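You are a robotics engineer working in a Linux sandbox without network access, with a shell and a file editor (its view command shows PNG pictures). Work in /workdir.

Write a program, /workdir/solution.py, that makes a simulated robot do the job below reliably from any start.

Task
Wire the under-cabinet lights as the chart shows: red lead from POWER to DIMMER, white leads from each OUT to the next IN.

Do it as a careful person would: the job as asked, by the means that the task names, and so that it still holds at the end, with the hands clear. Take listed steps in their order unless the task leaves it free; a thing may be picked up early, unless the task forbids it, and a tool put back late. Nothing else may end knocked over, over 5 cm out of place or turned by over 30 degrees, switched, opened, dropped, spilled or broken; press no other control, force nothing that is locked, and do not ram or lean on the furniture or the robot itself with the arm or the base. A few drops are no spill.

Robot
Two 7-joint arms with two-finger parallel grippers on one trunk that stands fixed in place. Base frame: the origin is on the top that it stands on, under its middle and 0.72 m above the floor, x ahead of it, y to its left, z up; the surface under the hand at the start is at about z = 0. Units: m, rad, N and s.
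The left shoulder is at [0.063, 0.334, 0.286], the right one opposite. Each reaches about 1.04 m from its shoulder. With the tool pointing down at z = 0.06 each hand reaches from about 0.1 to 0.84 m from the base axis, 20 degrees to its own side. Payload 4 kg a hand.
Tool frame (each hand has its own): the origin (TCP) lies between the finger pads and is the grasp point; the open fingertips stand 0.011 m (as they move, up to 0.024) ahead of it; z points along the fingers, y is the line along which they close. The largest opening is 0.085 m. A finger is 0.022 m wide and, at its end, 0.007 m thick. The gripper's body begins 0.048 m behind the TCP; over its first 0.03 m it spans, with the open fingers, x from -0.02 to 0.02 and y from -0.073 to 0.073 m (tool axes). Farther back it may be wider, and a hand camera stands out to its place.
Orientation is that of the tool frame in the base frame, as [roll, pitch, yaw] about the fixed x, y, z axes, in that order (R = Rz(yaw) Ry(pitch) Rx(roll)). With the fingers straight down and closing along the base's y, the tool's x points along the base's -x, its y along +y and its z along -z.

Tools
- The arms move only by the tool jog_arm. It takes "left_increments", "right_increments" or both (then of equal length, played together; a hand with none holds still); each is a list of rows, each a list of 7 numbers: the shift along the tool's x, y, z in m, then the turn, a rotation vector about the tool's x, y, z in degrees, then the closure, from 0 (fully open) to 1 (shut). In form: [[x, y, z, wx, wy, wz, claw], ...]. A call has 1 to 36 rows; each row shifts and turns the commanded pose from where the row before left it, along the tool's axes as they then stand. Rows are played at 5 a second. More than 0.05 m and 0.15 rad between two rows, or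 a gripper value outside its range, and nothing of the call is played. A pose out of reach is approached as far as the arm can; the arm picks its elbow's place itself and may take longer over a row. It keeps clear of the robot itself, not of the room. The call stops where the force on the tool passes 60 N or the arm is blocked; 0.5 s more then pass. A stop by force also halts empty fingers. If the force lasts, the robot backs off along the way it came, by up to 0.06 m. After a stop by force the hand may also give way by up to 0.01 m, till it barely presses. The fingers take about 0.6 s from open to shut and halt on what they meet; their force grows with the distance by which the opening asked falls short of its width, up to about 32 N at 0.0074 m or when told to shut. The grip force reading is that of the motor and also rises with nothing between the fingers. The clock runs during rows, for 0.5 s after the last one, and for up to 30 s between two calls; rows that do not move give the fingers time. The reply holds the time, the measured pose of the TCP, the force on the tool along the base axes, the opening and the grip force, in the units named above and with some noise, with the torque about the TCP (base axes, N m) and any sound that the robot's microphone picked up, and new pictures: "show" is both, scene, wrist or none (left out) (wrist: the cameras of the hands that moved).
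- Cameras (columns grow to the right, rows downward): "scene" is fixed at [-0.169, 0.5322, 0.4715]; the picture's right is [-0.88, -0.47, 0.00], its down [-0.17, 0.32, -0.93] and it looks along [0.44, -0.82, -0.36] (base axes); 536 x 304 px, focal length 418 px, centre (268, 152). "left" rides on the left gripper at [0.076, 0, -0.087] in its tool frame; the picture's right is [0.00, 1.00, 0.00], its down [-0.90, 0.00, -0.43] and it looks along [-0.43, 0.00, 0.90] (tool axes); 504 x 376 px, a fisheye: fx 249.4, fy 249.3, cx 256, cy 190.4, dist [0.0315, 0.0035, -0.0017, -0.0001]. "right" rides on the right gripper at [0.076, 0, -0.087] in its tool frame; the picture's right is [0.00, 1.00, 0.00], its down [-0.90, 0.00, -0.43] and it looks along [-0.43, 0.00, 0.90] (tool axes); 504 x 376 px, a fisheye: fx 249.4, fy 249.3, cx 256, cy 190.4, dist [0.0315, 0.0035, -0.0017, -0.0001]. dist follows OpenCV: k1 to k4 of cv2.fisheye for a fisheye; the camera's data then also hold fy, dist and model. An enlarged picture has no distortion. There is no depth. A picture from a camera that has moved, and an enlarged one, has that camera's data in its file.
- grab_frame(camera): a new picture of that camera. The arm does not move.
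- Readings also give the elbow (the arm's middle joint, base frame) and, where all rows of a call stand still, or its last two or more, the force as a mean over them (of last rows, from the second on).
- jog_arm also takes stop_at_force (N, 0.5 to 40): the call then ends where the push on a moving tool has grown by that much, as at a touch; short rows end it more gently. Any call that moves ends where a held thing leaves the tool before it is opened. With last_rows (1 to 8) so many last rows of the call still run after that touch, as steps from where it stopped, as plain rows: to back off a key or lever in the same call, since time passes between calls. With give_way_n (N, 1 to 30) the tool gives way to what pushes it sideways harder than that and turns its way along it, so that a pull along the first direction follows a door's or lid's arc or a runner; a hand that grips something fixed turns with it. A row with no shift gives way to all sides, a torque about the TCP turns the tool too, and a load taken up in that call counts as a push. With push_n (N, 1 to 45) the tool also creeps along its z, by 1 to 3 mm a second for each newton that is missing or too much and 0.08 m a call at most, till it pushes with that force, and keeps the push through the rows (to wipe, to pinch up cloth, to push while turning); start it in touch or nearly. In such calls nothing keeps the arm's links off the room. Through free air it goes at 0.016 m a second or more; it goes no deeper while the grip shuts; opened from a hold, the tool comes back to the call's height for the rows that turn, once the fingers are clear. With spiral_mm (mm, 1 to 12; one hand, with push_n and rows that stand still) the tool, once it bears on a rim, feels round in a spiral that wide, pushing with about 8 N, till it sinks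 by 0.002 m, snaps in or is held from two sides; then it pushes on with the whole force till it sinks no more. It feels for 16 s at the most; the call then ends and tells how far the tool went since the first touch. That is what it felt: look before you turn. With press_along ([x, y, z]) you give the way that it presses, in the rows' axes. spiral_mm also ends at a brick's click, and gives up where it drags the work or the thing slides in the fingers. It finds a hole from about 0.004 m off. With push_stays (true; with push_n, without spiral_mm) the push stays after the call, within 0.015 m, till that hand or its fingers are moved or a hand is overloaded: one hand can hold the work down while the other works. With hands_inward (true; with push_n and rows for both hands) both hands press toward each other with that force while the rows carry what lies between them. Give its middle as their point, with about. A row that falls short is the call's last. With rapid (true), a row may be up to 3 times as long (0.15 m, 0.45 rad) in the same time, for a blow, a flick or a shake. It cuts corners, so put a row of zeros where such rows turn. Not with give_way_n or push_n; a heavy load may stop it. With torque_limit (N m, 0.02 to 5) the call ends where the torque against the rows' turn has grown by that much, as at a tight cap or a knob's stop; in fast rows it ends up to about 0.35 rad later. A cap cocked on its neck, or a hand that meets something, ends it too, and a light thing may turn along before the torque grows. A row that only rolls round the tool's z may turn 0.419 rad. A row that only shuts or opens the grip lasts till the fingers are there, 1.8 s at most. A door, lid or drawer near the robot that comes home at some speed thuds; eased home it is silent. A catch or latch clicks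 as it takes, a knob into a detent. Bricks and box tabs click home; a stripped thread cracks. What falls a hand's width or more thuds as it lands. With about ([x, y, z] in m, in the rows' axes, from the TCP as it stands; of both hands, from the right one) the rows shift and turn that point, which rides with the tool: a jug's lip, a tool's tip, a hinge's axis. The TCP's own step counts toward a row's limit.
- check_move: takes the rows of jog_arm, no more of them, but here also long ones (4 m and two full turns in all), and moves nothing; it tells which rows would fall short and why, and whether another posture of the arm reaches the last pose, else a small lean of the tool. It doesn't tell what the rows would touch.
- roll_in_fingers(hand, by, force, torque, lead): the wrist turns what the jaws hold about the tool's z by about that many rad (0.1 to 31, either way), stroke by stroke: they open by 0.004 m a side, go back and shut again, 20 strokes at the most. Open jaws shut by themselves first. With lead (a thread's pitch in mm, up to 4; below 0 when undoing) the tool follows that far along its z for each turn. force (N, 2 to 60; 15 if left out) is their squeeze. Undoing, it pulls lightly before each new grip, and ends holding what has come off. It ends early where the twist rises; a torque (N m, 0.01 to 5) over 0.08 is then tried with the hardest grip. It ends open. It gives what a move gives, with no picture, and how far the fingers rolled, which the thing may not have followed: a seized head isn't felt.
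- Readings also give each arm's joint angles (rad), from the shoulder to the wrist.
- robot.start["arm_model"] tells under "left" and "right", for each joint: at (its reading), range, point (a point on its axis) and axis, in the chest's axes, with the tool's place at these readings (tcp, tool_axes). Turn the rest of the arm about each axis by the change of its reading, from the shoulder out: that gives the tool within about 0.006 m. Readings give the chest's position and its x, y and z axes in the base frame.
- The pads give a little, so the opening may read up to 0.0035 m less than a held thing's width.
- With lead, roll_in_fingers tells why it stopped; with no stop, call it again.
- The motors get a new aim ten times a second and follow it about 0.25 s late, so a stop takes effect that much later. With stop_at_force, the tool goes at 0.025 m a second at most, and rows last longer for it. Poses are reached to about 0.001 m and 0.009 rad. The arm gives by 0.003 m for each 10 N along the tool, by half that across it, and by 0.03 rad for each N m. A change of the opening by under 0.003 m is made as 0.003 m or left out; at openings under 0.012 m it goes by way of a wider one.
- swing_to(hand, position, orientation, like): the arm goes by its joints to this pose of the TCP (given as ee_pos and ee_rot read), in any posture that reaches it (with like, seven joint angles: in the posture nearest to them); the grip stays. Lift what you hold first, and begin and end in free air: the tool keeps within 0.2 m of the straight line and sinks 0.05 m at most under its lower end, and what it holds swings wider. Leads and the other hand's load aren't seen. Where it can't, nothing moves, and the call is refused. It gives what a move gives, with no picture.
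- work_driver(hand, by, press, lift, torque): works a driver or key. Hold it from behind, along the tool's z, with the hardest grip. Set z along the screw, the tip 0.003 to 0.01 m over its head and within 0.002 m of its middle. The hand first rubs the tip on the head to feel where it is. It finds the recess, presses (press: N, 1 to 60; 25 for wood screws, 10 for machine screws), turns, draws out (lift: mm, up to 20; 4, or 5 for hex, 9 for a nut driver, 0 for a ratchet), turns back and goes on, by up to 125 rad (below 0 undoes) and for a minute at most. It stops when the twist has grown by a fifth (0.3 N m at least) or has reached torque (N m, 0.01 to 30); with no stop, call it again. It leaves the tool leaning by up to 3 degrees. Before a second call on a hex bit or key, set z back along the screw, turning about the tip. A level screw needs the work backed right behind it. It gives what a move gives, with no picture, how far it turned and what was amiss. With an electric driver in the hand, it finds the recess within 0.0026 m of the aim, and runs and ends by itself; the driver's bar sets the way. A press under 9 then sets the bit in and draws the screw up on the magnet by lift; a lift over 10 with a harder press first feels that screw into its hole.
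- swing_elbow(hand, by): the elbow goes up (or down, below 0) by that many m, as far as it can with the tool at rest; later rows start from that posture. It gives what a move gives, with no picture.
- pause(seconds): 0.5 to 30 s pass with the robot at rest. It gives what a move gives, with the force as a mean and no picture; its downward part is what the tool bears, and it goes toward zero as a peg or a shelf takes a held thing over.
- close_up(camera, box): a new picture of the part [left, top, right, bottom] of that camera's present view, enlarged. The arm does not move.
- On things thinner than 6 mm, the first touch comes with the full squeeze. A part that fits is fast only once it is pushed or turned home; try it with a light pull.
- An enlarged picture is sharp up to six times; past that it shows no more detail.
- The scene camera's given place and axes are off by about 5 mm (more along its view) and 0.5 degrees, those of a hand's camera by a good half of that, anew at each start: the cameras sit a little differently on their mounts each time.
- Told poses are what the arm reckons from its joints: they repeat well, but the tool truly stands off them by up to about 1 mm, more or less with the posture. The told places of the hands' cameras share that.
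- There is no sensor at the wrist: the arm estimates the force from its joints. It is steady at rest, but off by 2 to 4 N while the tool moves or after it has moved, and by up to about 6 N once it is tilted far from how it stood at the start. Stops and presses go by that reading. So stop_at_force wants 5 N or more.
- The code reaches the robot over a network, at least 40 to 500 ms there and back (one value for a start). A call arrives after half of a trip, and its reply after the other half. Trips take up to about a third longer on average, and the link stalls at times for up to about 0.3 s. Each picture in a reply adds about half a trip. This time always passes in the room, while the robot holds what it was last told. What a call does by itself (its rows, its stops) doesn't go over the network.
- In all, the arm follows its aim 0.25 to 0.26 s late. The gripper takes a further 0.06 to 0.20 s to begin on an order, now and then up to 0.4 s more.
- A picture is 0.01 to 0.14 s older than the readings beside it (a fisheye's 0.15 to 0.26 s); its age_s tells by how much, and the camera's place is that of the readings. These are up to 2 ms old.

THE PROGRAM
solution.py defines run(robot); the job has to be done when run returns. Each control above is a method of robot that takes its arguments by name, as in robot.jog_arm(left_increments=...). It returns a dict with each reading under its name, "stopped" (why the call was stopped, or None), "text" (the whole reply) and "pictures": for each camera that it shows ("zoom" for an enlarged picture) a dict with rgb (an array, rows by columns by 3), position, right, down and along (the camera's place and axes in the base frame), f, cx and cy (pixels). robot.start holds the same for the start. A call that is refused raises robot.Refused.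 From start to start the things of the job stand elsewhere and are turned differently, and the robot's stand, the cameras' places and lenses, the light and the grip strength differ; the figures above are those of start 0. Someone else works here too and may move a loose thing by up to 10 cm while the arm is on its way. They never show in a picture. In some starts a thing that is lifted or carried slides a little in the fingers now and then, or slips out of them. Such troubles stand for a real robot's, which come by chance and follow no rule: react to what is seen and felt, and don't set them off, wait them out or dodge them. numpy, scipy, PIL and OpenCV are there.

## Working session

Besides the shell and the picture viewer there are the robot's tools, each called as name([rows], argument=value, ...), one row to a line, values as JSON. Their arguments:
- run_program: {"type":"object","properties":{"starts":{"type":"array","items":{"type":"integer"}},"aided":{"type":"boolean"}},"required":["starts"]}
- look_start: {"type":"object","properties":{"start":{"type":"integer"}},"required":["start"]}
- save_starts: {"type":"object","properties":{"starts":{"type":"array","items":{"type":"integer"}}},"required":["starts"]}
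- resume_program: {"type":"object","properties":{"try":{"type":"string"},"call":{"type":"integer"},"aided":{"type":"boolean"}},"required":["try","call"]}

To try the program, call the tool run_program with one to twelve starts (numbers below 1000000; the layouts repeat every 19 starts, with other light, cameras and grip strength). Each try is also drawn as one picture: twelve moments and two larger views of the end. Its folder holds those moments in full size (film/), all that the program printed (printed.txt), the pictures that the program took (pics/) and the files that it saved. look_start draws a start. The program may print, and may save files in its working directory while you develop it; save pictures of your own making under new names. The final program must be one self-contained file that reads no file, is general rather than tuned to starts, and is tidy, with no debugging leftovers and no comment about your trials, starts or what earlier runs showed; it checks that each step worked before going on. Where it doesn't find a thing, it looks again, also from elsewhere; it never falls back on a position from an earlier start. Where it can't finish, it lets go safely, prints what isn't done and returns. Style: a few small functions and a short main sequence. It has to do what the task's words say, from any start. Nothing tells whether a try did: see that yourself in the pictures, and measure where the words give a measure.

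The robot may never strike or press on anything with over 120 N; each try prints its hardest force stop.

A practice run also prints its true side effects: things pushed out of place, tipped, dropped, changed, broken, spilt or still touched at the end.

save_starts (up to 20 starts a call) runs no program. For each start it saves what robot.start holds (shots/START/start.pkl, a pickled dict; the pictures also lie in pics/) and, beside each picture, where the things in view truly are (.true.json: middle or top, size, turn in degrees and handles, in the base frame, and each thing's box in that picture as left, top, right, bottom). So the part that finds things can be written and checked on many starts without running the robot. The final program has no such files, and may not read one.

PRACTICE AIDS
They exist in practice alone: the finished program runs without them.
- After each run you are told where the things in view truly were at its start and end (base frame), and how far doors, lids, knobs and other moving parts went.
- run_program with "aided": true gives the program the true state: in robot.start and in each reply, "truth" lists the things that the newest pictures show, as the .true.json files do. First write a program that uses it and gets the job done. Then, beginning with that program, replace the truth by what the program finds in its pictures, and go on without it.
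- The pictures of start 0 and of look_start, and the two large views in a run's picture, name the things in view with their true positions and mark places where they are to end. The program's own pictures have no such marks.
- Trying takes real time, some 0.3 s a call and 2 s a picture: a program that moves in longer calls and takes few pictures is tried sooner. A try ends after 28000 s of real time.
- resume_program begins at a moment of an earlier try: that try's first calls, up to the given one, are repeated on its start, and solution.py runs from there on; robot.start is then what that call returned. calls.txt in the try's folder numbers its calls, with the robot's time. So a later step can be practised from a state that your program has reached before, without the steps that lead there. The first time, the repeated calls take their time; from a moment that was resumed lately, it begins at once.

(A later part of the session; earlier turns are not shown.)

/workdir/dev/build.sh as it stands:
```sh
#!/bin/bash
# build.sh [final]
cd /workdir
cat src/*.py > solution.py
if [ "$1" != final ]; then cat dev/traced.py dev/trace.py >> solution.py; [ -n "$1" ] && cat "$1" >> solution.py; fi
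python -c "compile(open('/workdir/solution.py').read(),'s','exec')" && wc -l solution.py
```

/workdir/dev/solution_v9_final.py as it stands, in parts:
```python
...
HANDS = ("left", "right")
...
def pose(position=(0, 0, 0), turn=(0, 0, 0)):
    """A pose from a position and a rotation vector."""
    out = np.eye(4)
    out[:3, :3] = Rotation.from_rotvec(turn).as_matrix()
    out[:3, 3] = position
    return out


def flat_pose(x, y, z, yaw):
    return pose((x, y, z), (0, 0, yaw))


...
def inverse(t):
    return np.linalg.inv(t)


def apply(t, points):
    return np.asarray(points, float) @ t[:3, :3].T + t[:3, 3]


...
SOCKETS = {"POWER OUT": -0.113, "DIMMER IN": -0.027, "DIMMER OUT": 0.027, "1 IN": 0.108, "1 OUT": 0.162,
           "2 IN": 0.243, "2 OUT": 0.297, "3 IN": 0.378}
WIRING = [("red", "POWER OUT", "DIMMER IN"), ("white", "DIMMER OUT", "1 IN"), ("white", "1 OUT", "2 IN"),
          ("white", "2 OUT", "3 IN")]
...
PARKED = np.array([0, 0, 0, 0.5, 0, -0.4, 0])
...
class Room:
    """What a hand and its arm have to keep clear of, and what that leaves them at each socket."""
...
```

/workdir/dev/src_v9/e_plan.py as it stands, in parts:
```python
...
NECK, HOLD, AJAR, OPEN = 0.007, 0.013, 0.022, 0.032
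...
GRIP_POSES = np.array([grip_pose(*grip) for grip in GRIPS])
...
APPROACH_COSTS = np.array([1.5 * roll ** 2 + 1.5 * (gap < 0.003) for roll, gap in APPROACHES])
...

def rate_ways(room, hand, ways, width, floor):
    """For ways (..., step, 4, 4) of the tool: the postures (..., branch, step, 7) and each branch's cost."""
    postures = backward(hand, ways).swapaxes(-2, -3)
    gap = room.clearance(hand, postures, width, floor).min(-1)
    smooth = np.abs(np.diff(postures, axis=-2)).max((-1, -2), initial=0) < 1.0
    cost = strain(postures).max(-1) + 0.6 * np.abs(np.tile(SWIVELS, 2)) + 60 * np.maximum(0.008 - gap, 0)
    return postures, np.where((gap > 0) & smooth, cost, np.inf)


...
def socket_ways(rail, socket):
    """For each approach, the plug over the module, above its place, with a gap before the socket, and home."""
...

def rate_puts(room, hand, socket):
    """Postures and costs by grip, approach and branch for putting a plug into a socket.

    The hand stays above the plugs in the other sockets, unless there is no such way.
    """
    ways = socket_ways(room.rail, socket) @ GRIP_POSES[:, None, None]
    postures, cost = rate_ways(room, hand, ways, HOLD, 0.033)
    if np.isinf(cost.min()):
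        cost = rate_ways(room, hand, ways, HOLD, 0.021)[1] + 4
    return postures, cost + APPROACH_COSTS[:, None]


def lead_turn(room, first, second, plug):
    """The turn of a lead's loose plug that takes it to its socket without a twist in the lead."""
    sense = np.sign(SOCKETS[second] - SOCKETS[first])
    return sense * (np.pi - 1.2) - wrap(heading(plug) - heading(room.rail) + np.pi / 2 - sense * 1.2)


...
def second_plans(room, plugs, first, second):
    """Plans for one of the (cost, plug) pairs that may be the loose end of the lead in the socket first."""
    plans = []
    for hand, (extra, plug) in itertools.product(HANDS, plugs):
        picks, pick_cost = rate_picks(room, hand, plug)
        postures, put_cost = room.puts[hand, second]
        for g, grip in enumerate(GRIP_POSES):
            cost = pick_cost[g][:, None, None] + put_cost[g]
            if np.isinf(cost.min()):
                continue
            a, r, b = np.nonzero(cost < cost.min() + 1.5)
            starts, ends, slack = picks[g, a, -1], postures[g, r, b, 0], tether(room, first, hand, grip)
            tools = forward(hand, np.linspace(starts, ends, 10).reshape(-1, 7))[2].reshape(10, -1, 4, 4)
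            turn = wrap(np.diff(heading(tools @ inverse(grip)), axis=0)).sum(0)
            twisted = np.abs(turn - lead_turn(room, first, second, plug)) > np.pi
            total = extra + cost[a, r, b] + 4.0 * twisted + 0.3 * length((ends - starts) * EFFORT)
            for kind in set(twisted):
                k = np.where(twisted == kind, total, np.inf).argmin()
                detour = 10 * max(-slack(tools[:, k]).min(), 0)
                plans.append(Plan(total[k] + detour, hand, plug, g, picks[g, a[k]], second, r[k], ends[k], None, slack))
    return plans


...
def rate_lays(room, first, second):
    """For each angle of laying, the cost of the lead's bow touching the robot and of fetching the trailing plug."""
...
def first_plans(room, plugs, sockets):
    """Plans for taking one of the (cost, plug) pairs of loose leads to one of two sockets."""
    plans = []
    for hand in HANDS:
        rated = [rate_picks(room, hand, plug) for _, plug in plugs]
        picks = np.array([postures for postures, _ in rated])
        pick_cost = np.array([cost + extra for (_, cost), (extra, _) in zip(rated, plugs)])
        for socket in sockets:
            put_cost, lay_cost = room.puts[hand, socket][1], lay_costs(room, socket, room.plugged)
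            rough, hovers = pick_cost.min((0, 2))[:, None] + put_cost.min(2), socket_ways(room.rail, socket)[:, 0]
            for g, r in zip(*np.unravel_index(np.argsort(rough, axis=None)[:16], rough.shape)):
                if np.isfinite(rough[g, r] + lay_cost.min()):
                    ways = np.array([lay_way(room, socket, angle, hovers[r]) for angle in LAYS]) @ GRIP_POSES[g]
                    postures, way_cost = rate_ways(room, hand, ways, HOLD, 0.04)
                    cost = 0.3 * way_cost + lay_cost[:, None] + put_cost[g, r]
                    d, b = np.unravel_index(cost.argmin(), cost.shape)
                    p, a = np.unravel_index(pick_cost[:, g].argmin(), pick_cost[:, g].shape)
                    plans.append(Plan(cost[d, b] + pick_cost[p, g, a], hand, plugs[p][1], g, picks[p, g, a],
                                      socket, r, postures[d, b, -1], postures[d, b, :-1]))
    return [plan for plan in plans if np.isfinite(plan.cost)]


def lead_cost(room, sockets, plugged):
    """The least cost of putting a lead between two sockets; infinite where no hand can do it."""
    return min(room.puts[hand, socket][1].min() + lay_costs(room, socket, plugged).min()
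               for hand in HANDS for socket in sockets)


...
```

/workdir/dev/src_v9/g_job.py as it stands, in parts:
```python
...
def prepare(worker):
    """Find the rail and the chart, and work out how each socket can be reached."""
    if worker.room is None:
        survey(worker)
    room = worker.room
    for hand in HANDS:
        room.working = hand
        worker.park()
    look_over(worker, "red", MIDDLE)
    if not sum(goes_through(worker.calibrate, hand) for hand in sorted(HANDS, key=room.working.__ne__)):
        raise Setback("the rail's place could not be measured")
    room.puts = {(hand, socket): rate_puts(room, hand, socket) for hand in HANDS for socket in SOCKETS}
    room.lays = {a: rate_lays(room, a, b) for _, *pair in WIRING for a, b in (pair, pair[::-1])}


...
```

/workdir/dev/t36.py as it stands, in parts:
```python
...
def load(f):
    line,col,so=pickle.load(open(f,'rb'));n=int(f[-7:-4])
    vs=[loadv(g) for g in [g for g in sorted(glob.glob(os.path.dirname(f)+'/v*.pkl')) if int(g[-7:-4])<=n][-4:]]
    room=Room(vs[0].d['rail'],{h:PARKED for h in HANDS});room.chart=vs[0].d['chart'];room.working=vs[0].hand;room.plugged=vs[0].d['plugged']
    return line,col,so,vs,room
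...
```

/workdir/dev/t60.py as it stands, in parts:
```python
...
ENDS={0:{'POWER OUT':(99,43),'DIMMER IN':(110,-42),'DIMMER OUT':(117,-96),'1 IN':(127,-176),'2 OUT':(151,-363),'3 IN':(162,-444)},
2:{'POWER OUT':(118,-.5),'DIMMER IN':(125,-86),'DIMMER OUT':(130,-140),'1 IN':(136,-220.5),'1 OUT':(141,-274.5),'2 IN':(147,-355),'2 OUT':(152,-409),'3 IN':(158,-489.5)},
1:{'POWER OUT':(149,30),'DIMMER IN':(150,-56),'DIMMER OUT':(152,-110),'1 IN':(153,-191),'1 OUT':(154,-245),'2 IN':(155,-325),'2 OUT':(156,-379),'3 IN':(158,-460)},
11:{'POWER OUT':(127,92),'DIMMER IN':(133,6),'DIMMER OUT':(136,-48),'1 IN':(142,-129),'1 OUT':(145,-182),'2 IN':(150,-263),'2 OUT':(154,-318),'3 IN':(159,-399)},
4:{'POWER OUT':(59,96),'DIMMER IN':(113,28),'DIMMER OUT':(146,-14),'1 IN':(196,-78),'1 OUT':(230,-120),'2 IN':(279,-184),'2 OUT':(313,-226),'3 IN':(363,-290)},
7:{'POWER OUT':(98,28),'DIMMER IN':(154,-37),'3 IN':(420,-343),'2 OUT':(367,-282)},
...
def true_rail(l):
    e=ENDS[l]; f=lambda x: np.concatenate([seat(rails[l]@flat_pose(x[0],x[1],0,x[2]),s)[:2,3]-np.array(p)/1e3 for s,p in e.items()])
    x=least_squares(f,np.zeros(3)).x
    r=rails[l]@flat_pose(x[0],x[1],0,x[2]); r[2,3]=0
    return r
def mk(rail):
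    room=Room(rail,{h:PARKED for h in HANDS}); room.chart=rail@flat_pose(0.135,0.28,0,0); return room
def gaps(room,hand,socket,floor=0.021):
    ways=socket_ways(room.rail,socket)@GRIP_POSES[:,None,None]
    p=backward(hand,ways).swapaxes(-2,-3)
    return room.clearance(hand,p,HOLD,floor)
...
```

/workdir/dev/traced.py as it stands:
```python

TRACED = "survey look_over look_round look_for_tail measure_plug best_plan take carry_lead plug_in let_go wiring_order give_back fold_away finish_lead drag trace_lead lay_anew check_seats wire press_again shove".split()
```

```bash
cd /workdir; cat dev/ed.py; python - <<'E'
exec(open('/workdir/dev/ed.py').read())
import re
p='/workdir/src/e_plan.py'; s=open(p).read()
s=s.replace("def rate_ways(room, hand, ways, width, floor):","def rate_ways(room, hand, ways, width, floor, least_gap=0.0):")
s=s.replace("np.where((gap > 0) & smooth, cost, np.inf)","np.where((gap > least_gap) & smooth, cost, np.inf)")
a=s.index("def rate_puts("); b=s.index("def lead_turn(")
s=s[:a]+'''def rate_puts(room, socket):
    """For each hand, postures and costs by grip, approach and branch for putting a plug into a socket.

    A hand stays above the plugs in the other sockets, unless it has no such way. Where neither hand has any way,
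    as little as possible of the margin round the hand is given up.
    """
    ways, puts = socket_ways(room.rail, socket) @ GRIP_POSES[:, None, None], {}
    for least_gap in (0, -0.0007, -0.0014, -0.0021):
        for hand in HANDS:
            postures, cost = rate_ways(room, hand, ways, HOLD, 0.033, least_gap)
            if np.isinf(cost.min()):
                cost = rate_ways(room, hand, ways, HOLD, 0.021, least_gap)[1] + 4
            puts[hand] = postures, cost + APPROACH_COSTS[:, None]
        if any(np.isfinite(cost.min()) for _, cost in puts.values()):
            break
    return puts


'''+s[b:]
s=s.replace("room.puts[hand, second]","room.puts[second][hand]").replace("room.puts[hand, socket]","room.puts[socket][hand]")
open(p,'w').write(s)
p='/workdir/src/g_job.py'; s=open(p).read()
s=s.replace("room.puts = {(hand, socket): rate_puts(room, hand, socket) for hand in HANDS for socket in SOCKETS}","room.puts = {socket: rate_puts(room, socket) for socket in SOCKETS}")
open(p,'w').write(s)
E
grep -n "puts" src/*.py dev/trace.py dev/traced.py dev/revive.py dev/mkx.py; nproc
cat > dev/t62.py <<'E'
import os; os.environ['OMP_NUM_THREADS']='1'; os.environ['OPENBLAS_NUM_THREADS']='1'
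import sys, re; sys.path.insert(0,'/workdir/dev')
from t60 import *
from multiprocessing import Pool
def measured(l):
    out=[]
    for d in sorted(glob.glob('/workdir/runs/0[345]*_start*')):
        if int(d.split('start')[1])%19==l and int(d.split('/')[-1][:3])>=38:
            v=sorted(glob.glob(d+'/v*.pkl'))
            if v:
                p=pickle.load(open(v[-1],'rb'))
                if p['rail'] is not None and p['chart'] is not None: out.append((p['rail'],p['chart']))
    return out
def job(a):
    l,rail,chart,d=a
    room=Room(rail@flat_pose(d[0],d[1],0,0),{h:PARKED for h in HANDS}); room.chart=chart
    room.puts={s:rate_puts(room,s) for s in SOCKETS}
    room.lays={a: rate_lays(room, a, b) for _, *pair in WIRING for a, b in (pair, pair[::-1])}
    return l,d,[round(float(lead_cost(room,w[1:],set())),1) for w in WIRING]
if __name__=='__main__':
    jobs=[]
    for l in range(19):
        m=measured(l)
        if not m: print('none',l); continue
        rail=true_rail(l) if l in ENDS else m[-1][0]
        if l in ENDS: print(l,'errors at u=.243 (du,dv mm):',[((apply(inverse(rail)@r,(0.243,0,0))-(0.243,0,0))[:2]*1e3).round(1).tolist() for r,_ in m][:8])
        jobs+=[(l,rail,m[-1][1],d) for d in ((0.002,-0.002),(-0.002,-0.002),(0,0.002))]
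    with Pool(min(os.cpu_count(),6)) as p:
        r=p.map(job,jobs)
    for k in range(0,len(r),3): print(r[k][0],[x[2] for x in r[k:k+3]])
E
time timeout 560 python dev/t62.py
```

```text
def sub(f,*pairs):
    p='/workdir/src/'+f;s=open(p).read()
    for a,b in zip(pairs[::2],pairs[1::2]):
        assert s.count(a)==1,(f,s.count(a),a)
        s=s.replace(a,b)
    open(p,'w').write(s)
def between(f,a,b,new):
    p='/workdir/src/'+f;s=open(p).read()
    assert s.count(a)==1,(f,s.count(a),a)
    i=s.index(a);j=s.index(b,i) if b else len(s)
    open(p,'w').write(s[:i]+new+s[j:])
src/d_body.py:116:        self.puts, self.lays = {}, {}
src/e_plan.py:72:def rate_puts(room, socket):
src/e_plan.py:78:    ways, puts = socket_ways(room.rail, socket) @ GRIP_POSES[:, None, None], {}
src/e_plan.py:84:            puts[hand] = postures, cost + APPROACH_COSTS[:, None]
src/e_plan.py:85:        if any(np.isfinite(cost.min()) for _, cost in puts.values()):
src/e_plan.py:87:    return puts
src/e_plan.py:131:        postures, put_cost = room.puts[second][hand]
src/e_plan.py:190:            put_cost, lay_cost = room.puts[socket][hand][1], lay_costs(room, socket, room.plugged)
src/e_plan.py:206:    return min(room.puts[socket][hand][1].min() + lay_costs(room, socket, plugged).min()
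src/g_job.py:595:    room.puts = {socket: rate_puts(room, socket) for socket in SOCKETS}
2
0 errors at u=.243 (du,dv mm): [[-0.6, -0.2], [-0.5, 0.5], [-0.9, 0.2], [-0.3, 0.1]]
1 errors at u=.243 (du,dv mm): [[-0.9, -0.2], [-0.4, 0.4], [-0.5, -0.1]]
2 errors at u=.243 (du,dv mm): [[-0.3, 0.9], [-1.0, -0.6], [-0.5, 1.1], [-0.6, 0.7], [-0.2, 1.0], [-0.5, 0.7], [-0.6, 0.7], [-1.3, -0.2]]
4 errors at u=.243 (du,dv mm): [[0.1, 0.4], [-0.5, 0.5], [-0.4, 1.0], [-0.4, 1.0], [-0.4, 1.0], [-1.2, 0.2], [-0.5, 1.2]]
none 6
7 errors at u=.243 (du,dv mm): [[-0.2, 0.2], [-0.1, 0.4]]
11 errors at u=.243 (du,dv mm): [[-1.1, 0.5], [-0.7, 1.2], [-0.8, -0.3], [-0.7, 1.2], [-0.7, 0.3], [-0.9, 0.1]]
0 [[1.9, 1.8, 5.5, 3.1], [2.0, 1.8, 5.4, 3.3], [1.9, 1.8, 5.2, 2.9]]
1 [[2.0, 1.7, 3.0, 2.4], [2.0, 1.8, 3.0, 2.6], [2.0, 1.7, 3.0, 2.4]]
2 [[2.0, 1.9, 9.3, 2.1], [2.3, 1.9, 9.4, 2.1], [2.2, 1.9, 7.8, 2.1]]
3 [[1.8, 1.6, 1.8, 2.5], [1.7, 1.6, 1.8, 2.5], [1.7, 1.6, 1.8, 2.3]]
4 [[2.8, 1.8, 1.7, 1.8], [2.6, 1.8, 1.7, 1.8], [2.5, 1.8, 1.7, 1.8]]
5 [[2.2, 1.6, 1.6, 1.6], [2.2, 1.6, 1.6, 1.6], [2.2, 1.6, 1.6, 1.6]]
7 [[2.5, 1.6, 1.8, 1.6], [2.6, 1.6, 1.8, 1.6], [2.4, 1.6, 1.8, 1.6]]
8 [[1.6, 1.6, 1.6, 1.8], [1.6, 1.6, 1.6, 1.8], [1.6, 1.6, 1.6, 1.8]]
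9 [[1.6, 1.8, 1.8, 1.6], [1.6, 1.9, 1.8, 1.6], [1.6, 1.9, 1.8, 1.6]]
10 [[1.7, 1.6, 1.6, 1.6], [1.7, 1.6, 1.6, 1.6], [1.7, 1.6, 1.6, 1.6]]
11 [[1.8, 1.8, 1.9, 6.2], [1.9, 1.8, 2.0, 6.3], [1.9, 1.8, 1.9, 4.5]]
12 [[1.6, 1.6, 1.6, 1.9], [1.6, 1.6, 1.6, 1.8], [1.6, 1.6, 1.6, 1.9]]
13 [[2.2, 1.7, 2.0, 2.6], [2.3, 1.6, 2.0, 2.7], [2.2, 1.7, 2.0, 2.5]]
14 [[1.6, 1.6, 1.6, 2.2], [1.6, 1.6, 1.6, 2.1], [1.6, 1.6, 1.6, 2.2]]
15 [[1.7, 1.6, 1.6, 1.6], [1.7, 1.6, 1.6, 1.6], [1.7, 1.6, 1.6, 1.6]]
16 [[2.0, 1.6, 1.6, 1.6], [2.2, 1.6, 1.6, 1.6], [2.1, 1.6, 1.6, 1.6]]
17 [[1.8, 1.5, 1.7, 1.9], [1.8, 1.7, 1.7, 1.8], [1.8, 1.6, 1.7, 1.9]]
18 [[2.2, 1.8, 2.4, 3.1], [2.4, 1.8, 2.3, 3.3], [2.3, 1.8, 2.2, 3.1]]
real	4m54.648s
user	8m47.059s
sys	0m15.398s
```

```bash
cd /workdir; dev/build.sh
```

```text
1818 solution.py
```

run_program(starts=[266])

```text
start 266: the program ran to its end; ended at 963 s after 544 calls; force stops 0; side effects: none; picture: runs/061_start266/film.png
truly, at the start (base frame, m): red lead middle [0.319, -0.402, 0.003]; red plug middle [0.299, -0.272, 0.007], turned -22.0 degrees; red plug middle [0.339, -0.532, 0.007], turned -6.0 degrees; white lead middle [0.238, 0.029, 0.003]; white plug middle [0.212, 0.158, 0.007], turned -10.0 degrees; white plug middle [0.264, -0.101, 0.007], turned -27.0 degrees; white lead middle [0.336, -0.031, 0.003]; white plug middle [0.343, 0.1, 0.007], turned -25.0 degrees; white plug middle [0.329, -0.163, 0.007], turned -42.0 degrees; white lead middle [0.372, -0.357, 0.003]; white plug middle [0.343, -0.228, 0.007], turned -9.0 degrees; white plug middle [0.401, -0.485, 0.007], turned -26.0 degrees; wiring chart middle [0.509, -0.156, 0.133], turned -95.0 degrees
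truly, at the end (base frame, m): red lead middle [0.08, -0.015, 0.044]; red plug middle [0.099, 0.043, 0.025], turned -86.0 degrees; red plug middle [0.109, -0.042, 0.026], turned 11.0 degrees; white lead middle [0.138, -0.262, 0.059]; white plug middle [0.144, -0.31, 0.025], turned -84.0 degrees; white plug middle [0.134, -0.23, 0.026], turned -22.0 degrees; white lead middle [0.087, -0.419, 0.011]; white plug middle [0.151, -0.363, 0.025], turned 97.0 degrees; white plug middle [0.161, -0.444, 0.024], turned -92.0 degrees; white lead middle [0.055, -0.154, 0.011]; white plug middle [0.116, -0.096, 0.025], turned -81.0 degrees; white plug middle [0.127, -0.176, 0.025], turned -92.0 degrees
END t 963.2 calls 544 plugged 8
```

```bash
cd /workdir; grep "adjust" runs/061_start266/log.txt | tail -1 | cut -c1-200; grep -A14 "plug_in.*2 IN" runs/061_start266/log.txt | cut -c1-200; grep "!!" runs/061_start266/log.txt; python - <<'E'
import sys; sys.path.insert(0,'/workdir/dev')
from t60 import *
p=pickle.load(open(sorted(glob.glob('/workdir/runs/061_start266/v*.pkl'))[-1],'rb'))
r=p['rail']; print('error',((apply(inverse(true_rail(0))@r,(0.243,0,0))-(0.243,0,0))*1e3).round(1))
room=mk(r); room.chart=p['chart']
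print([round(gaps(room,h,'2 IN').min(-1).max()*1e3,2) for h in HANDS])
E
```

```text
   adjust [ 0.1254 -0.0668 -0.0002] -82.61 [[3.3, 4.3, -2.3, -5.2, 2.5, -3.4], [-5.3, -1.3, -3.0, 1.8, -7.7, 2.9]] resid [[0.9, -0.7, -0.1, -1.4, -0.7, -0.2], [-0.0, -0.1, -0.6, -0.8, 1.1, -0.6], [0.5
>> plug_in [4.6 left 2 IN side1 lean0 roll-40 gap0.0006 plug(u0.0516 v-0.2410 z0.0067 h-136 p-0)]
241 t457 jog l 3 {} [0.1339, -0.2992, 0.0607] [1.49, 0.79, 0.04, 1.91, 0.03, -0.26, -1.63] [3.2, 1.6, 2.4] 0.0132 
242 t459 jog l 5 {'stop_at_force': 10} [0.1273, -0.2996, 0.0388] [1.5, 0.84, 0.04, 1.9, 0.02, -0.28, -1.62] [0.6, 1.9, 1.8] 0.0132 
243 t459 jog l 1 {} [0.1297, -0.2989, 0.0396] [1.51, 0.84, 0.05, 1.91, 0.01, -0.3, -1.62] [-0.3, -0.5, 0.4] 0.0132 
   press from [-10.8   0.2   0.3  -0.1  -4.5  -3.5]
   press 252 -6.5:6 -6.4:9 -5.2:11 -4.4:12 -4.4:15 -3.8:18 -0.9:18* -0.5:20* -0.1:0* pitch [6, 2, 1, -3, 0, 3, -5, -2, 2] end [-0.1 -0.5 -1.1 -2.   2.4  2.3] [-0.4 -1.8 -3.5]
<< plug_in None cpu 0.0
>> let_go left
253 t470 jog l 2 {} [0.1407, -0.2978, 0.0392] [1.46, 0.84, 0.02, 1.9, 0.03, -0.29, -1.6] [0.7, -0.3, -0.4] 0.0216 
254 t472 jog l 4 {} [0.1346, -0.253, 0.0931] [1.47, 0.66, 0.04, 2.05, 0.05, -0.26, -1.63] [-1.5, 1.2, -2.4] 0.0216 
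<< let_go None cpu 0.0
>> finish_lead white
>> check_seats white
255 t477 swing l [0.1274, -0.1898, 0.1265] [1.44, 0.49, 0.0, 2.04, -0.0, 0.11, 0.01] dq 0.04 [-0.4, 1.2, -1.7] 0.0216 
257 grab_frame left
error [-0.6 -0.5 -0.2]
[np.float64(0.13), np.float64(-1.71)]
```

```bash
cd /workdir; cat > dev/x_bias.py <<'E'


_adjust2 = adjust


def adjust(rail, sightings):
    place, mounts = _adjust2(rail, sightings)
    return place @ pose((0, -0.001, 0)), mounts
E
dev/build.sh dev/x_bias.py
```

```text
1826 solution.py
```

run_program(starts=[266])

```text
start 266: the program ran to its end; ended at 1266 s after 684 calls; force stops 0; side effects: none; picture: runs/062_start266/film.png
truly, at the start (base frame, m): red lead middle [0.319, -0.402, 0.003]; red plug middle [0.299, -0.272, 0.007], turned -22.0 degrees; red plug middle [0.339, -0.532, 0.007], turned -6.0 degrees; white lead middle [0.238, 0.029, 0.003]; white plug middle [0.212, 0.158, 0.007], turned -10.0 degrees; white plug middle [0.264, -0.101, 0.007], turned -27.0 degrees; white lead middle [0.336, -0.031, 0.003]; white plug middle [0.343, 0.1, 0.007], turned -25.0 degrees; white plug middle [0.329, -0.163, 0.007], turned -42.0 degrees; white lead middle [0.372, -0.357, 0.003]; white plug middle [0.343, -0.228, 0.007], turned -9.0 degrees; white plug middle [0.401, -0.485, 0.007], turned -26.0 degrees; wiring chart middle [0.509, -0.156, 0.133], turned -95.0 degrees
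truly, at the end (base frame, m): red lead middle [0.078, -0.021, 0.032]; red plug middle [0.109, -0.042, 0.025], turned -107.0 degrees; red plug middle [0.099, 0.043, 0.025], turned 94.0 degrees; white lead middle [0.138, -0.273, 0.059]; white plug middle [0.144, -0.309, 0.026], turned -87.0 degrees; white plug middle [0.134, -0.23, 0.025], turned -35.0 degrees; white lead middle [0.087, -0.419, 0.012]; white plug middle [0.151, -0.363, 0.025], turned 95.0 degrees; white plug middle [0.162, -0.444, 0.025], turned -82.0 degrees; white lead middle [0.053, -0.154, 0.013]; white plug middle [0.116, -0.096, 0.025], turned -84.0 degrees; white plug middle [0.127, -0.176, 0.025], turned 133.0 degrees
setback: the fingers missed the cable
setback: the lead still lies against the robot
END t 1265.6 calls 684 plugged 8
```

```bash
cd /workdir; grep -A10 "plug_in.*2 IN" runs/062_start266/log.txt | cut -c1-200; grep "!!\|>> fold\|>> finish" runs/062_start266/log.txt; python - <<'E'
import sys; sys.path.insert(0,'/workdir/dev')
from t60 import *
p=pickle.load(open(sorted(glob.glob('/workdir/runs/062_start266/v*.pkl'))[-1],'rb'))
r=p['rail']; print('error',((apply(inverse(true_rail(0))@r,(0.243,0,0))-(0.243,0,0))*1e3).round(1))
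room=mk(r); room.chart=p['chart']
print([round(gaps(room,h,'2 IN').min(-1).max()*1e3,2) for h in HANDS])
E
cp -r src dev/src_v10; dev/build.sh final; awk 'length>120' solution.py | wc -l; diff dev/solution_v9_final.py solution.py
```

```text
>> plug_in [5.3 left 2 IN side1 lean0 roll-40 gap0.0006 plug(u0.0499 v-0.2378 z0.0067 h-136 p-0)]
242 t460 jog l 3 {} [0.1332, -0.2985, 0.0609] [1.46, 0.79, 0.0, 1.91, -0.02, -0.26, -1.57] [3.8, 2.5, 1.6] 0.0127 
243 t462 jog l 5 {'stop_at_force': 10} [0.127, -0.2993, 0.0381] [1.48, 0.84, 0.01, 1.91, -0.04, -0.3, -1.56] [2.2, 1.5, -2.1] 0.0127 
244 t462 jog l 1 {} [0.1305, -0.2993, 0.0397] [1.47, 0.84, 0.0, 1.91, -0.04, -0.3, -1.56] [0.6, 0.8, -1.9] 0.0127 
   press from [-9.8 -0.3  0.1  1.9  0.4 -0.7]
   press 254 -6.3:4 -5.7:6 -4.7:8 -4.3:11 -2.4:12 -2.4:15 -2.1:18 1.8:18* 1.9:19* 1.9:2* pitch [10, 4, 3, 8, -1, 3, 3, 0, 0, 2] end [ 1.9 -0.7  0.3 -5.1  2.4 -1.6] [-1.8 -0.3 -2.4]
<< plug_in None cpu 0.1
>> let_go left
255 t474 jog l 2 {} [0.1422, -0.2978, 0.0399] [1.44, 0.84, -0.0, 1.91, 0.02, -0.31, -1.58] [0.6, -0.5, -1.4] 0.0216 
256 t476 jog l 4 {} [0.1367, -0.2528, 0.0939] [1.42, 0.66, -0.01, 2.06, 0.0, -0.28, -1.57] [-0.3, 0.2, -2.4] 0.0216 
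<< let_go None cpu 0.0
>> finish_lead red
>> fold_away
>> finish_lead white
>> fold_away
!! drag the fingers missed the cable
!! fold_away the fingers missed the cable
!! finish_lead the fingers missed the cable
>> finish_lead white
>> fold_away
>> fold_away
!! finish_lead the lead still lies against the robot
>> finish_lead white
>> fold_away
>> finish_lead white
>> finish_lead white
>> finish_lead red
>> fold_away
>> finish_lead white
>> finish_lead white
>> finish_lead white
error [-0.6 -1.5 -0.2]
[np.float64(-0.86), np.float64(-2.7)]
1648 solution.py
0
547c547
< def rate_ways(room, hand, ways, width, floor):
---
> def rate_ways(room, hand, ways, width, floor, least_gap=0.0):
553c553
<     return postures, np.where((gap > 0) & smooth, cost, np.inf)
---
>     return postures, np.where((gap > least_gap) & smooth, cost, np.inf)
579,580c579,580
< def rate_puts(room, hand, socket):
<     """Postures and costs by grip, approach and branch for putting a plug into a socket.
---
> def rate_puts(room, socket):
>     """For each hand, postures and costs by grip, approach and branch for putting a plug into a socket.
582c582,583
<     The hand stays above the plugs in the other sockets, unless there is no such way.
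---
>     A hand stays above the plugs in the other sockets, unless it has no such way. Where neither hand has any way,
>     as little as possible of the margin round the hand is given up.
584,588c585,594
<     ways = socket_ways(room.rail, socket) @ GRIP_POSES[:, None, None]
<     postures, cost = rate_ways(room, hand, ways, HOLD, 0.033)
<     if np.isinf(cost.min()):
<         cost = rate_ways(room, hand, ways, HOLD, 0.021)[1] + 4
<     return postures, cost + APPROACH_COSTS[:, None]
---
>     ways, puts = socket_ways(room.rail, socket) @ GRIP_POSES[:, None, None], {}
>     for least_gap in (0, -0.0007, -0.0014, -0.0021):
>         for hand in HANDS:
>             postures, cost = rate_ways(room, hand, ways, HOLD, 0.033, least_gap)
>             if np.isinf(cost.min()):
>                 cost = rate_ways(room, hand, ways, HOLD, 0.021, least_gap)[1] + 4
>             puts[hand] = postures, cost + APPROACH_COSTS[:, None]
>         if any(np.isfinite(cost.min()) for _, cost in puts.values()):
>             break
>     return puts
632c638
<         postures, put_cost = room.puts[hand, second]
---
>         postures, put_cost = room.puts[second][hand]
691c697
<             put_cost, lay_cost = room.puts[hand, socket][1], lay_costs(room, socket, room.plugged)
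---
>             put_cost, lay_cost = room.puts[socket][hand][1], lay_costs(room, socket, room.plugged)
707c713
<     return min(room.puts[hand, socket][1].min() + lay_costs(room, socket, plugged).min()
---
>     return min(room.puts[socket][hand][1].min() + lay_costs(room, socket, plugged).min()
1628c1634
<     room.puts = {(hand, socket): rate_puts(room, hand, socket) for hand in HANDS for socket in SOCKETS}
---
>     room.puts = {socket: rate_puts(room, socket) for socket in SOCKETS}
```

run_program(starts=[271,272,273,274,275,276,277,278,279,280,281,282])

```text
start 271: the program ran to its end; ended at 604 s after 363 calls; force stops 0; side effects: none; picture: runs/063_start271/film.png
truly, at the start (base frame, m): red lead middle [0.477, -0.15, 0.003]; red plug middle [0.609, -0.151, 0.007], turned -121.0 degrees; red plug middle [0.346, -0.149, 0.007], turned -105.0 degrees; white lead middle [0.736, -0.023, 0.003]; white plug middle [0.868, -0.031, 0.007], turned -115.0 degrees; white plug middle [0.605, -0.016, 0.007], turned -132.0 degrees; white lead middle [0.83, -0.048, 0.003]; white plug middle [0.961, -0.035, 0.007], turned -106.0 degrees; white plug middle [0.699, -0.061, 0.007], turned -123.0 degrees; white lead middle [0.399, -0.101, 0.003]; white plug middle [0.529, -0.084, 0.007], turned -104.0 degrees; white plug middle [0.268, -0.119, 0.007], turned -121.0 degrees; wiring chart middle [0.473, -0.306, 0.133], turned 176.0 degrees
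truly, at the end (base frame, m): red lead middle [0.767, 0.155, 0.011]; red plug middle [0.811, 0.116, 0.025], turned 1.0 degrees; red plug middle [0.725, 0.115, 0.025], turned -180.0 degrees; white lead middle [0.352, 0.183, 0.013]; white plug middle [0.32, 0.113, 0.025], turned 11.0 degrees; white plug middle [0.401, 0.113, 0.025], turned 60.0 degrees; white lead middle [0.498, 0.156, 0.014]; white plug middle [0.536, 0.114, 0.025], turned 144.0 degrees; white plug middle [0.456, 0.114, 0.024], turned 96.0 degrees; white lead middle [0.614, 0.18, 0.015]; white plug middle [0.59, 0.114, 0.025], turned -105.0 degrees; white plug middle [0.671, 0.115, 0.025], turned -59.0 degrees

start 272: the program ran to its end; ended at 618 s after 282 calls; force stops 0; side effects: none; picture: runs/063_start272/film.png
truly, at the start (base frame, m): red lead middle [0.257, -0.366, 0.003]; red plug middle [0.271, -0.235, 0.007], turned -37.0 degrees; red plug middle [0.242, -0.497, 0.007], turned -21.0 degrees; white lead middle [0.313, 0.0, 0.003]; white plug middle [0.317, 0.131, 0.007], turned -23.0 degrees; white plug middle [0.309, -0.132, 0.007], turned -40.0 degrees; white lead middle [0.358, -0.01, 0.003]; white plug middle [0.372, 0.121, 0.007], turned -28.0 degrees; white plug middle [0.344, -0.141, 0.007], turned -45.0 degrees; white lead middle [0.316, -0.373, 0.003]; white plug middle [0.317, -0.241, 0.007], turned -22.0 degrees; white plug middle [0.316, -0.505, 0.007], turned -39.0 degrees; wiring chart middle [0.474, -0.207, 0.133], turned -98.0 degrees
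truly, at the end (base frame, m): red lead middle [0.097, -0.004, 0.018]; red plug middle [0.15, -0.027, 0.025], turned 179.0 degrees; red plug middle [0.157, 0.059, 0.025], turned 87.0 degrees; white lead middle [0.076, -0.131, 0.012]; white plug middle [0.147, -0.08, 0.025], turned -169.0 degrees; white plug middle [0.14, -0.161, 0.025], turned 86.0 degrees; white lead middle [0.358, -0.01, 0.003]; white plug middle [0.372, 0.121, 0.007], turned 0.0 degrees; white plug middle [0.344, -0.141, 0.007], turned 55.0 degrees; white lead middle [0.316, -0.373, 0.003]; white plug middle [0.317, -0.241, 0.007], turned -22.0 degrees; white plug middle [0.316, -0.505, 0.007], turned -39.0 degrees
not done: the white lead from 1 OUT to 2 IN
not done: the white lead from 2 OUT to 3 IN

start 273: the program ran to its end; ended at 670 s after 414 calls; force stops 0; side effects: none; picture: runs/063_start273/film.png
truly, at the start (base frame, m): red lead middle [0.524, -0.227, 0.003]; red plug middle [0.429, -0.137, 0.007], turned 16.0 degrees; red plug middle [0.62, -0.318, 0.007], turned 32.0 degrees; white lead middle [0.192, 0.123, 0.003]; white plug middle [0.098, 0.216, 0.007], turned 24.0 degrees; white plug middle [0.286, 0.031, 0.007], turned 7.0 degrees; white lead middle [0.27, 0.099, 0.003]; white plug middle [0.187, 0.201, 0.007], turned 17.0 degrees; white plug middle [0.354, -0.003, 0.007], turned 0.0 degrees; white lead middle [0.539, -0.166, 0.003]; white plug middle [0.453, -0.067, 0.007], turned 19.0 degrees; white plug middle [0.626, -0.265, 0.007], turned 2.0 degrees; wiring chart middle [0.503, 0.135, 0.133], turned -36.0 degrees
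truly, at the end (base frame, m): red lead middle [0.084, -0.059, 0.013]; red plug middle [0.098, 0.028, 0.025], turned 38.0 degrees; red plug middle [0.155, -0.037, 0.025], turned 135.0 degrees; white lead middle [0.259, -0.264, 0.013]; white plug middle [0.332, -0.241, 0.025], turned 92.0 degrees; white plug middle [0.278, -0.18, 0.025], turned -16.0 degrees; white lead middle [0.347, -0.366, 0.012]; white plug middle [0.42, -0.343, 0.025], turned -54.0 degrees; white plug middle [0.367, -0.282, 0.024], turned -136.0 degrees; white lead middle [0.176, -0.163, 0.014]; white plug middle [0.19, -0.078, 0.025], turned 20.0 degrees; white plug middle [0.243, -0.139, 0.024], turned -134.0 degrees

start 274: the program ran to its end; ended at 735 s after 376 calls; force stops 0; side effects: none; picture: runs/063_start274/film.png
truly, at the start (base frame, m): red lead middle [0.218, -0.015, 0.003]; red plug middle [0.346, 0.018, 0.007], turned -106.0 degrees; red plug middle [0.091, -0.048, 0.007], turned -91.0 degrees; white lead middle [0.602, -0.002, 0.004]; white plug middle [0.717, 0.063, 0.007], turned -149.0 degrees; white plug middle [0.488, -0.067, 0.007], turned 115.0 degrees; white lead middle [0.677, 0.018, 0.003]; white plug middle [0.806, 0.042, 0.007], turned -77.0 degrees; white plug middle [0.547, -0.006, 0.007], turned 175.0 degrees; white lead middle [0.269, -0.081, 0.003]; white plug middle [0.386, -0.022, 0.007], turned -85.0 degrees; white plug middle [0.151, -0.141, 0.007], turned -102.0 degrees; wiring chart middle [0.558, -0.213, 0.133], turned -162.0 degrees
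truly, at the end (base frame, m): red lead middle [0.584, 0.265, 0.012]; red plug middle [0.652, 0.209, 0.024], turned -93.0 degrees; red plug middle [0.568, 0.192, 0.024], turned 105.0 degrees; white lead middle [0.471, 0.214, 0.015]; white plug middle [0.515, 0.181, 0.025], turned 45.0 degrees; white plug middle [0.436, 0.166, 0.025], turned 106.0 degrees; white lead middle [0.319, 0.214, 0.013]; white plug middle [0.383, 0.155, 0.025], turned 156.0 degrees; white plug middle [0.303, 0.14, 0.024], turned 90.0 degrees; white lead middle [0.186, 0.187, 0.014]; white plug middle [0.171, 0.113, 0.025], turned 19.0 degrees; white plug middle [0.25, 0.129, 0.025], turned 11.0 degrees

start 275: the program ran to its end; ended at 649 s after 381 calls; force stops 0; side effects: none; picture: runs/063_start275/film.png
truly, at the start (base frame, m): red lead middle [0.503, -0.191, 0.003]; red plug middle [0.409, -0.098, 0.007], turned 14.0 degrees; red plug middle [0.596, -0.284, 0.007], turned 30.0 degrees; white lead middle [0.267, 0.064, 0.003]; white plug middle [0.179, 0.162, 0.007], turned 21.0 degrees; white plug middle [0.357, -0.033, 0.007], turned 4.0 degrees; white lead middle [0.294, 0.102, 0.003]; white plug middle [0.215, 0.207, 0.007], turned 15.0 degrees; white plug middle [0.374, -0.003, 0.007], turned -2.0 degrees; white lead middle [0.532, -0.031, 0.003]; white plug middle [0.41, 0.018, 0.007], turned 47.0 degrees; white plug middle [0.655, -0.08, 0.007], turned 30.0 degrees; wiring chart middle [0.509, 0.166, 0.133], turned -37.0 degrees
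truly, at the end (base frame, m): red lead middle [0.108, -0.077, 0.013]; red plug middle [0.181, -0.057, 0.025], turned -150.0 degrees; red plug middle [0.125, 0.009, 0.025], turned 134.0 degrees; white lead middle [0.195, -0.181, 0.013]; white plug middle [0.269, -0.159, 0.025], turned -127.0 degrees; white plug middle [0.216, -0.098, 0.025], turned 130.0 degrees; white lead middle [0.371, -0.386, 0.013]; white plug middle [0.444, -0.364, 0.025], turned -129.0 degrees; white plug middle [0.392, -0.303, 0.025], turned -36.0 degrees; white lead middle [0.281, -0.283, 0.013]; white plug middle [0.304, -0.2, 0.025], turned 15.0 degrees; white plug middle [0.357, -0.262, 0.025], turned 49.0 degrees

start 276: the program ran to its end; ended at 768 s after 359 calls; force stops 0; side effects: none; picture: runs/063_start276/film.png
truly, at the start (base frame, m): red lead middle [0.291, -0.043, 0.003]; red plug middle [0.422, -0.032, 0.007], turned -116.0 degrees; red plug middle [0.16, -0.055, 0.007], turned -100.0 degrees; white lead middle [0.662, -0.037, 0.003]; white plug middle [0.793, -0.024, 0.007], turned -106.0 degrees; white plug middle [0.531, -0.051, 0.007], turned -123.0 degrees; white lead middle [0.757, -0.104, 0.003]; white plug middle [0.884, -0.139, 0.007], turned -127.0 degrees; white plug middle [0.629, -0.07, 0.007], turned -144.0 degrees; white lead middle [0.467, -0.16, 0.003]; white plug middle [0.598, -0.147, 0.007], turned -106.0 degrees; white plug middle [0.336, -0.173, 0.007], turned -123.0 degrees; wiring chart middle [0.635, -0.312, 0.133], turned -180.0 degrees
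truly, at the end (base frame, m): red lead middle [0.686, 0.174, 0.012]; red plug middle [0.75, 0.124, 0.025], turned 9.0 degrees; red plug middle [0.665, 0.117, 0.025], turned 88.0 degrees; white lead middle [0.433, 0.14, 0.014]; white plug middle [0.476, 0.1, 0.025], turned 116.0 degrees; white plug middle [0.396, 0.094, 0.024], turned 97.0 degrees; white lead middle [0.28, 0.151, 0.013]; white plug middle [0.342, 0.089, 0.025], turned -175.0 degrees; white plug middle [0.261, 0.082, 0.025], turned -109.0 degrees; white lead middle [0.572, 0.148, 0.015]; white plug middle [0.611, 0.112, 0.025], turned 86.0 degrees; white plug middle [0.53, 0.105, 0.024], turned 90.0 degrees

start 277: the program ran to its end; ended at 1184 s after 591 calls; force stops 0; side effects: none; picture: runs/063_start277/film.png
truly, at the start (base frame, m): red lead middle [0.297, -0.322, 0.003]; red plug middle [0.298, -0.19, 0.007], turned -31.0 degrees; red plug middle [0.297, -0.454, 0.007], turned -15.0 degrees; white lead middle [0.266, 0.089, 0.003]; white plug middle [0.242, 0.219, 0.007], turned -11.0 degrees; white plug middle [0.29, -0.041, 0.007], turned -28.0 degrees; white lead middle [0.311, 0.009, 0.003]; white plug middle [0.317, 0.141, 0.007], turned -24.0 degrees; white plug middle [0.306, -0.122, 0.007], turned -41.0 degrees; white lead middle [0.366, -0.253, 0.003]; white plug middle [0.354, -0.122, 0.007], turned -16.0 degrees; white plug middle [0.379, -0.384, 0.007], turned -33.0 degrees; wiring chart middle [0.576, -0.183, 0.133], turned -89.0 degrees
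truly, at the end (base frame, m): red lead middle [0.104, 0.05, 0.059]; red plug middle [0.133, 0.006, 0.025], turned 173.0 degrees; white lead middle [0.074, -0.108, 0.013]; white plug middle [0.136, -0.048, 0.025], turned -122.0 degrees; white plug middle [0.141, -0.129, 0.025], turned 175.0 degrees; white lead middle [0.112, -0.396, 0.027]; white plug middle [0.159, -0.399, 0.025], turned 100.0 degrees; white plug middle [0.154, -0.318, 0.025], turned -86.0 degrees; white lead middle [0.076, -0.232, 0.014]; white plug middle [0.145, -0.182, 0.025], turned -86.0 degrees; white plug middle [0.15, -0.263, 0.025], turned 93.0 degrees
setback: swing_to was refused: it found no way there; nothing moved

start 278: the program ran to its end; ended at 644 s after 380 calls; force stops 0; side effects: none; picture: runs/063_start278/film.png
truly, at the start (base frame, m): red lead middle [0.754, 0.005, 0.003]; red plug middle [0.622, 0.017, 0.007], turned 54.0 degrees; red plug middle [0.885, -0.006, 0.007], turned 70.0 degrees; white lead middle [0.29, 0.045, 0.005]; white plug middle [0.163, 0.06, 0.007], turned -26.0 degrees; white plug middle [0.418, 0.019, 0.007], turned 0.0 degrees; white lead middle [0.318, 0.043, 0.003]; white plug middle [0.191, 0.005, 0.007], turned -156.0 degrees; white plug middle [0.448, 0.07, 0.007], turned -156.0 degrees; white lead middle [0.71, 0.112, 0.003]; white plug middle [0.58, 0.134, 0.007], turned 59.0 degrees; white plug middle [0.84, 0.091, 0.007], turned 42.0 degrees; wiring chart middle [0.68, 0.28, 0.133], turned 4.0 degrees
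truly, at the end (base frame, m): red lead middle [0.346, -0.185, 0.013]; red plug middle [0.382, -0.116, 0.024], turned 78.0 degrees; red plug middle [0.296, -0.112, 0.025], turned 156.0 degrees; white lead middle [0.617, -0.197, 0.012]; white plug middle [0.651, -0.128, 0.025], turned 105.0 degrees; white plug middle [0.57, -0.125, 0.024], turned -94.0 degrees; white lead middle [0.755, -0.202, 0.014]; white plug middle [0.786, -0.134, 0.025], turned -4.0 degrees; white plug middle [0.705, -0.131, 0.025], turned 178.0 degrees; white lead middle [0.485, -0.19, 0.014]; white plug middle [0.436, -0.119, 0.025], turned 76.0 degrees; white plug middle [0.517, -0.122, 0.025], turned 20.0 degrees
setback: no plug is to be seen that a hand can take to its socket
setback: no plug is to be seen that a hand can take to its socket

start 279: the program ran to its end; ended at 1172 s after 516 calls; force stops 0; side effects: none; picture: runs/063_start279/film.png
truly, at the start (base frame, m): red lead middle [0.349, -0.372, 0.003]; red plug middle [0.332, -0.241, 0.007], turned -24.0 degrees; red plug middle [0.366, -0.503, 0.007], turned -8.0 degrees; white lead middle [0.267, 0.043, 0.003]; white plug middle [0.237, 0.171, 0.007], turned -8.0 degrees; white plug middle [0.298, -0.085, 0.007], turned -25.0 degrees; white lead middle [0.326, 0.022, 0.003]; white plug middle [0.305, 0.152, 0.007], turned -12.0 degrees; white plug middle [0.348, -0.108, 0.007], turned -29.0 degrees; white lead middle [0.393, -0.355, 0.003]; white plug middle [0.372, -0.225, 0.007], turned -12.0 degrees; white plug middle [0.415, -0.485, 0.007], turned -29.0 degrees; wiring chart middle [0.499, 0.006, 0.133], turned -87.0 degrees
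truly, at the end (base frame, m): red lead middle [0.105, 0.03, 0.059]; red plug middle [0.127, 0.072, 0.026], turned 164.0 degrees; red plug middle [0.142, -0.013, 0.025], turned -75.0 degrees; white lead middle [0.091, -0.128, 0.013]; white plug middle [0.151, -0.066, 0.025], turned 135.0 degrees; white plug middle [0.165, -0.146, 0.025], turned -22.0 degrees; white lead middle [0.132, -0.275, 0.022]; white plug middle [0.174, -0.199, 0.025], turned -79.0 degrees; white plug middle [0.188, -0.28, 0.025], turned 100.0 degrees; white lead middle [0.136, -0.391, 0.013]; white plug middle [0.197, -0.332, 0.025], turned -140.0 degrees; white plug middle [0.211, -0.412, 0.025], turned -80.0 degrees

start 280: the program ran to its end; ended at 589 s after 357 calls; force stops 0; side effects: none; picture: runs/063_start280/film.png
truly, at the start (base frame, m): red lead middle [0.732, 0.019, 0.003]; red plug middle [0.602, 0.043, 0.007], turned 49.0 degrees; red plug middle [0.862, -0.004, 0.007], turned 65.0 degrees; white lead middle [0.378, 0.038, 0.003]; white plug middle [0.247, 0.056, 0.007], turned 60.0 degrees; white plug middle [0.508, 0.021, 0.007], turned 43.0 degrees; white lead middle [0.414, 0.101, 0.003]; white plug middle [0.282, 0.107, 0.007], turned 66.0 degrees; white plug middle [0.545, 0.095, 0.007], turned 49.0 degrees; white lead middle [0.797, 0.059, 0.003]; white plug middle [0.666, 0.069, 0.007], turned 64.0 degrees; white plug middle [0.928, 0.05, 0.007], turned 47.0 degrees; wiring chart middle [0.614, 0.264, 0.133], turned -20.0 degrees
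truly, at the end (base frame, m): red lead middle [0.377, -0.162, 0.014]; red plug middle [0.324, -0.091, 0.025], turned 27.0 degrees; red plug middle [0.41, -0.099, 0.025], turned 168.0 degrees; white lead middle [0.64, -0.19, 0.013]; white plug middle [0.598, -0.116, 0.025], turned 80.0 degrees; white plug middle [0.679, -0.123, 0.025], turned 126.0 degrees; white lead middle [0.778, -0.202, 0.014]; white plug middle [0.732, -0.128, 0.025], turned -3.0 degrees; white plug middle [0.813, -0.135, 0.025], turned 173.0 degrees; white lead middle [0.511, -0.177, 0.014]; white plug middle [0.464, -0.104, 0.025], turned 66.0 degrees; white plug middle [0.544, -0.111, 0.025], turned 58.0 degrees

start 281: the program ran to its end; ended at 603 s after 367 calls; force stops 0; side effects: none; picture: runs/063_start281/film.png
truly, at the start (base frame, m): red lead middle [0.67, -0.021, 0.003]; red plug middle [0.543, 0.016, 0.007], turned 43.0 degrees; red plug middle [0.796, -0.059, 0.007], turned 58.0 degrees; white lead middle [0.248, 0.071, 0.003]; white plug middle [0.125, 0.119, 0.007], turned 47.0 degrees; white plug middle [0.371, 0.023, 0.007], turned 30.0 degrees; white lead middle [0.348, 0.092, 0.003]; white plug middle [0.22, 0.122, 0.007], turned 55.0 degrees; white plug middle [0.477, 0.063, 0.007], turned 38.0 degrees; white lead middle [0.702, 0.061, 0.003]; white plug middle [0.571, 0.079, 0.007], turned 60.0 degrees; white plug middle [0.832, 0.043, 0.007], turned 44.0 degrees; wiring chart middle [0.533, 0.25, 0.133], turned -18.0 degrees
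truly, at the end (base frame, m): red lead middle [0.254, -0.161, 0.012]; red plug middle [0.216, -0.083, 0.025], turned -54.0 degrees; red plug middle [0.301, -0.1, 0.025], turned -11.0 degrees; white lead middle [0.521, -0.215, 0.013]; white plug middle [0.566, -0.153, 0.025], turned 29.0 degrees; white plug middle [0.486, -0.137, 0.025], turned 61.0 degrees; white lead middle [0.652, -0.242, 0.013]; white plug middle [0.618, -0.163, 0.025], turned 8.0 degrees; white plug middle [0.698, -0.179, 0.025], turned 156.0 degrees; white lead middle [0.394, -0.186, 0.016]; white plug middle [0.354, -0.11, 0.025], turned -12.0 degrees; white plug middle [0.433, -0.126, 0.025], turned 126.0 degrees

start 282: the program ran to its end; ended at 642 s after 363 calls; force stops 0; side effects: none; picture: runs/063_start282/film.png
truly, at the start (base frame, m): red lead middle [0.345, -0.045, 0.003]; red plug middle [0.476, -0.034, 0.007], turned -116.0 degrees; red plug middle [0.214, -0.056, 0.007], turned -100.0 degrees; white lead middle [0.754, -0.034, 0.003]; white plug middle [0.885, -0.031, 0.007], turned -110.0 degrees; white plug middle [0.622, -0.038, 0.007], turned -127.0 degrees; white lead middle [0.729, -0.082, 0.003]; white plug middle [0.861, -0.076, 0.007], turned -109.0 degrees; white plug middle [0.598, -0.088, 0.007], turned -126.0 degrees; white lead middle [0.404, -0.114, 0.003]; white plug middle [0.529, -0.074, 0.007], turned -94.0 degrees; white plug middle [0.278, -0.155, 0.007], turned -111.0 degrees; wiring chart middle [0.704, -0.21, 0.133], turned 180.0 degrees
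truly, at the end (base frame, m): red lead middle [0.751, 0.176, 0.012]; red plug middle [0.808, 0.126, 0.025], turned 2.0 degrees; red plug middle [0.722, 0.124, 0.025], turned -179.0 degrees; white lead middle [0.495, 0.161, 0.014]; white plug middle [0.533, 0.12, 0.025], turned 44.0 degrees; white plug middle [0.452, 0.118, 0.025], turned 159.0 degrees; white lead middle [0.348, 0.186, 0.013]; white plug middle [0.317, 0.115, 0.025], turned 150.0 degrees; white plug middle [0.399, 0.116, 0.025], turned -165.0 degrees; white lead middle [0.609, 0.185, 0.014]; white plug middle [0.587, 0.121, 0.025], turned 1.0 degrees; white plug middle [0.668, 0.123, 0.025], turned 162.0 degrees
```

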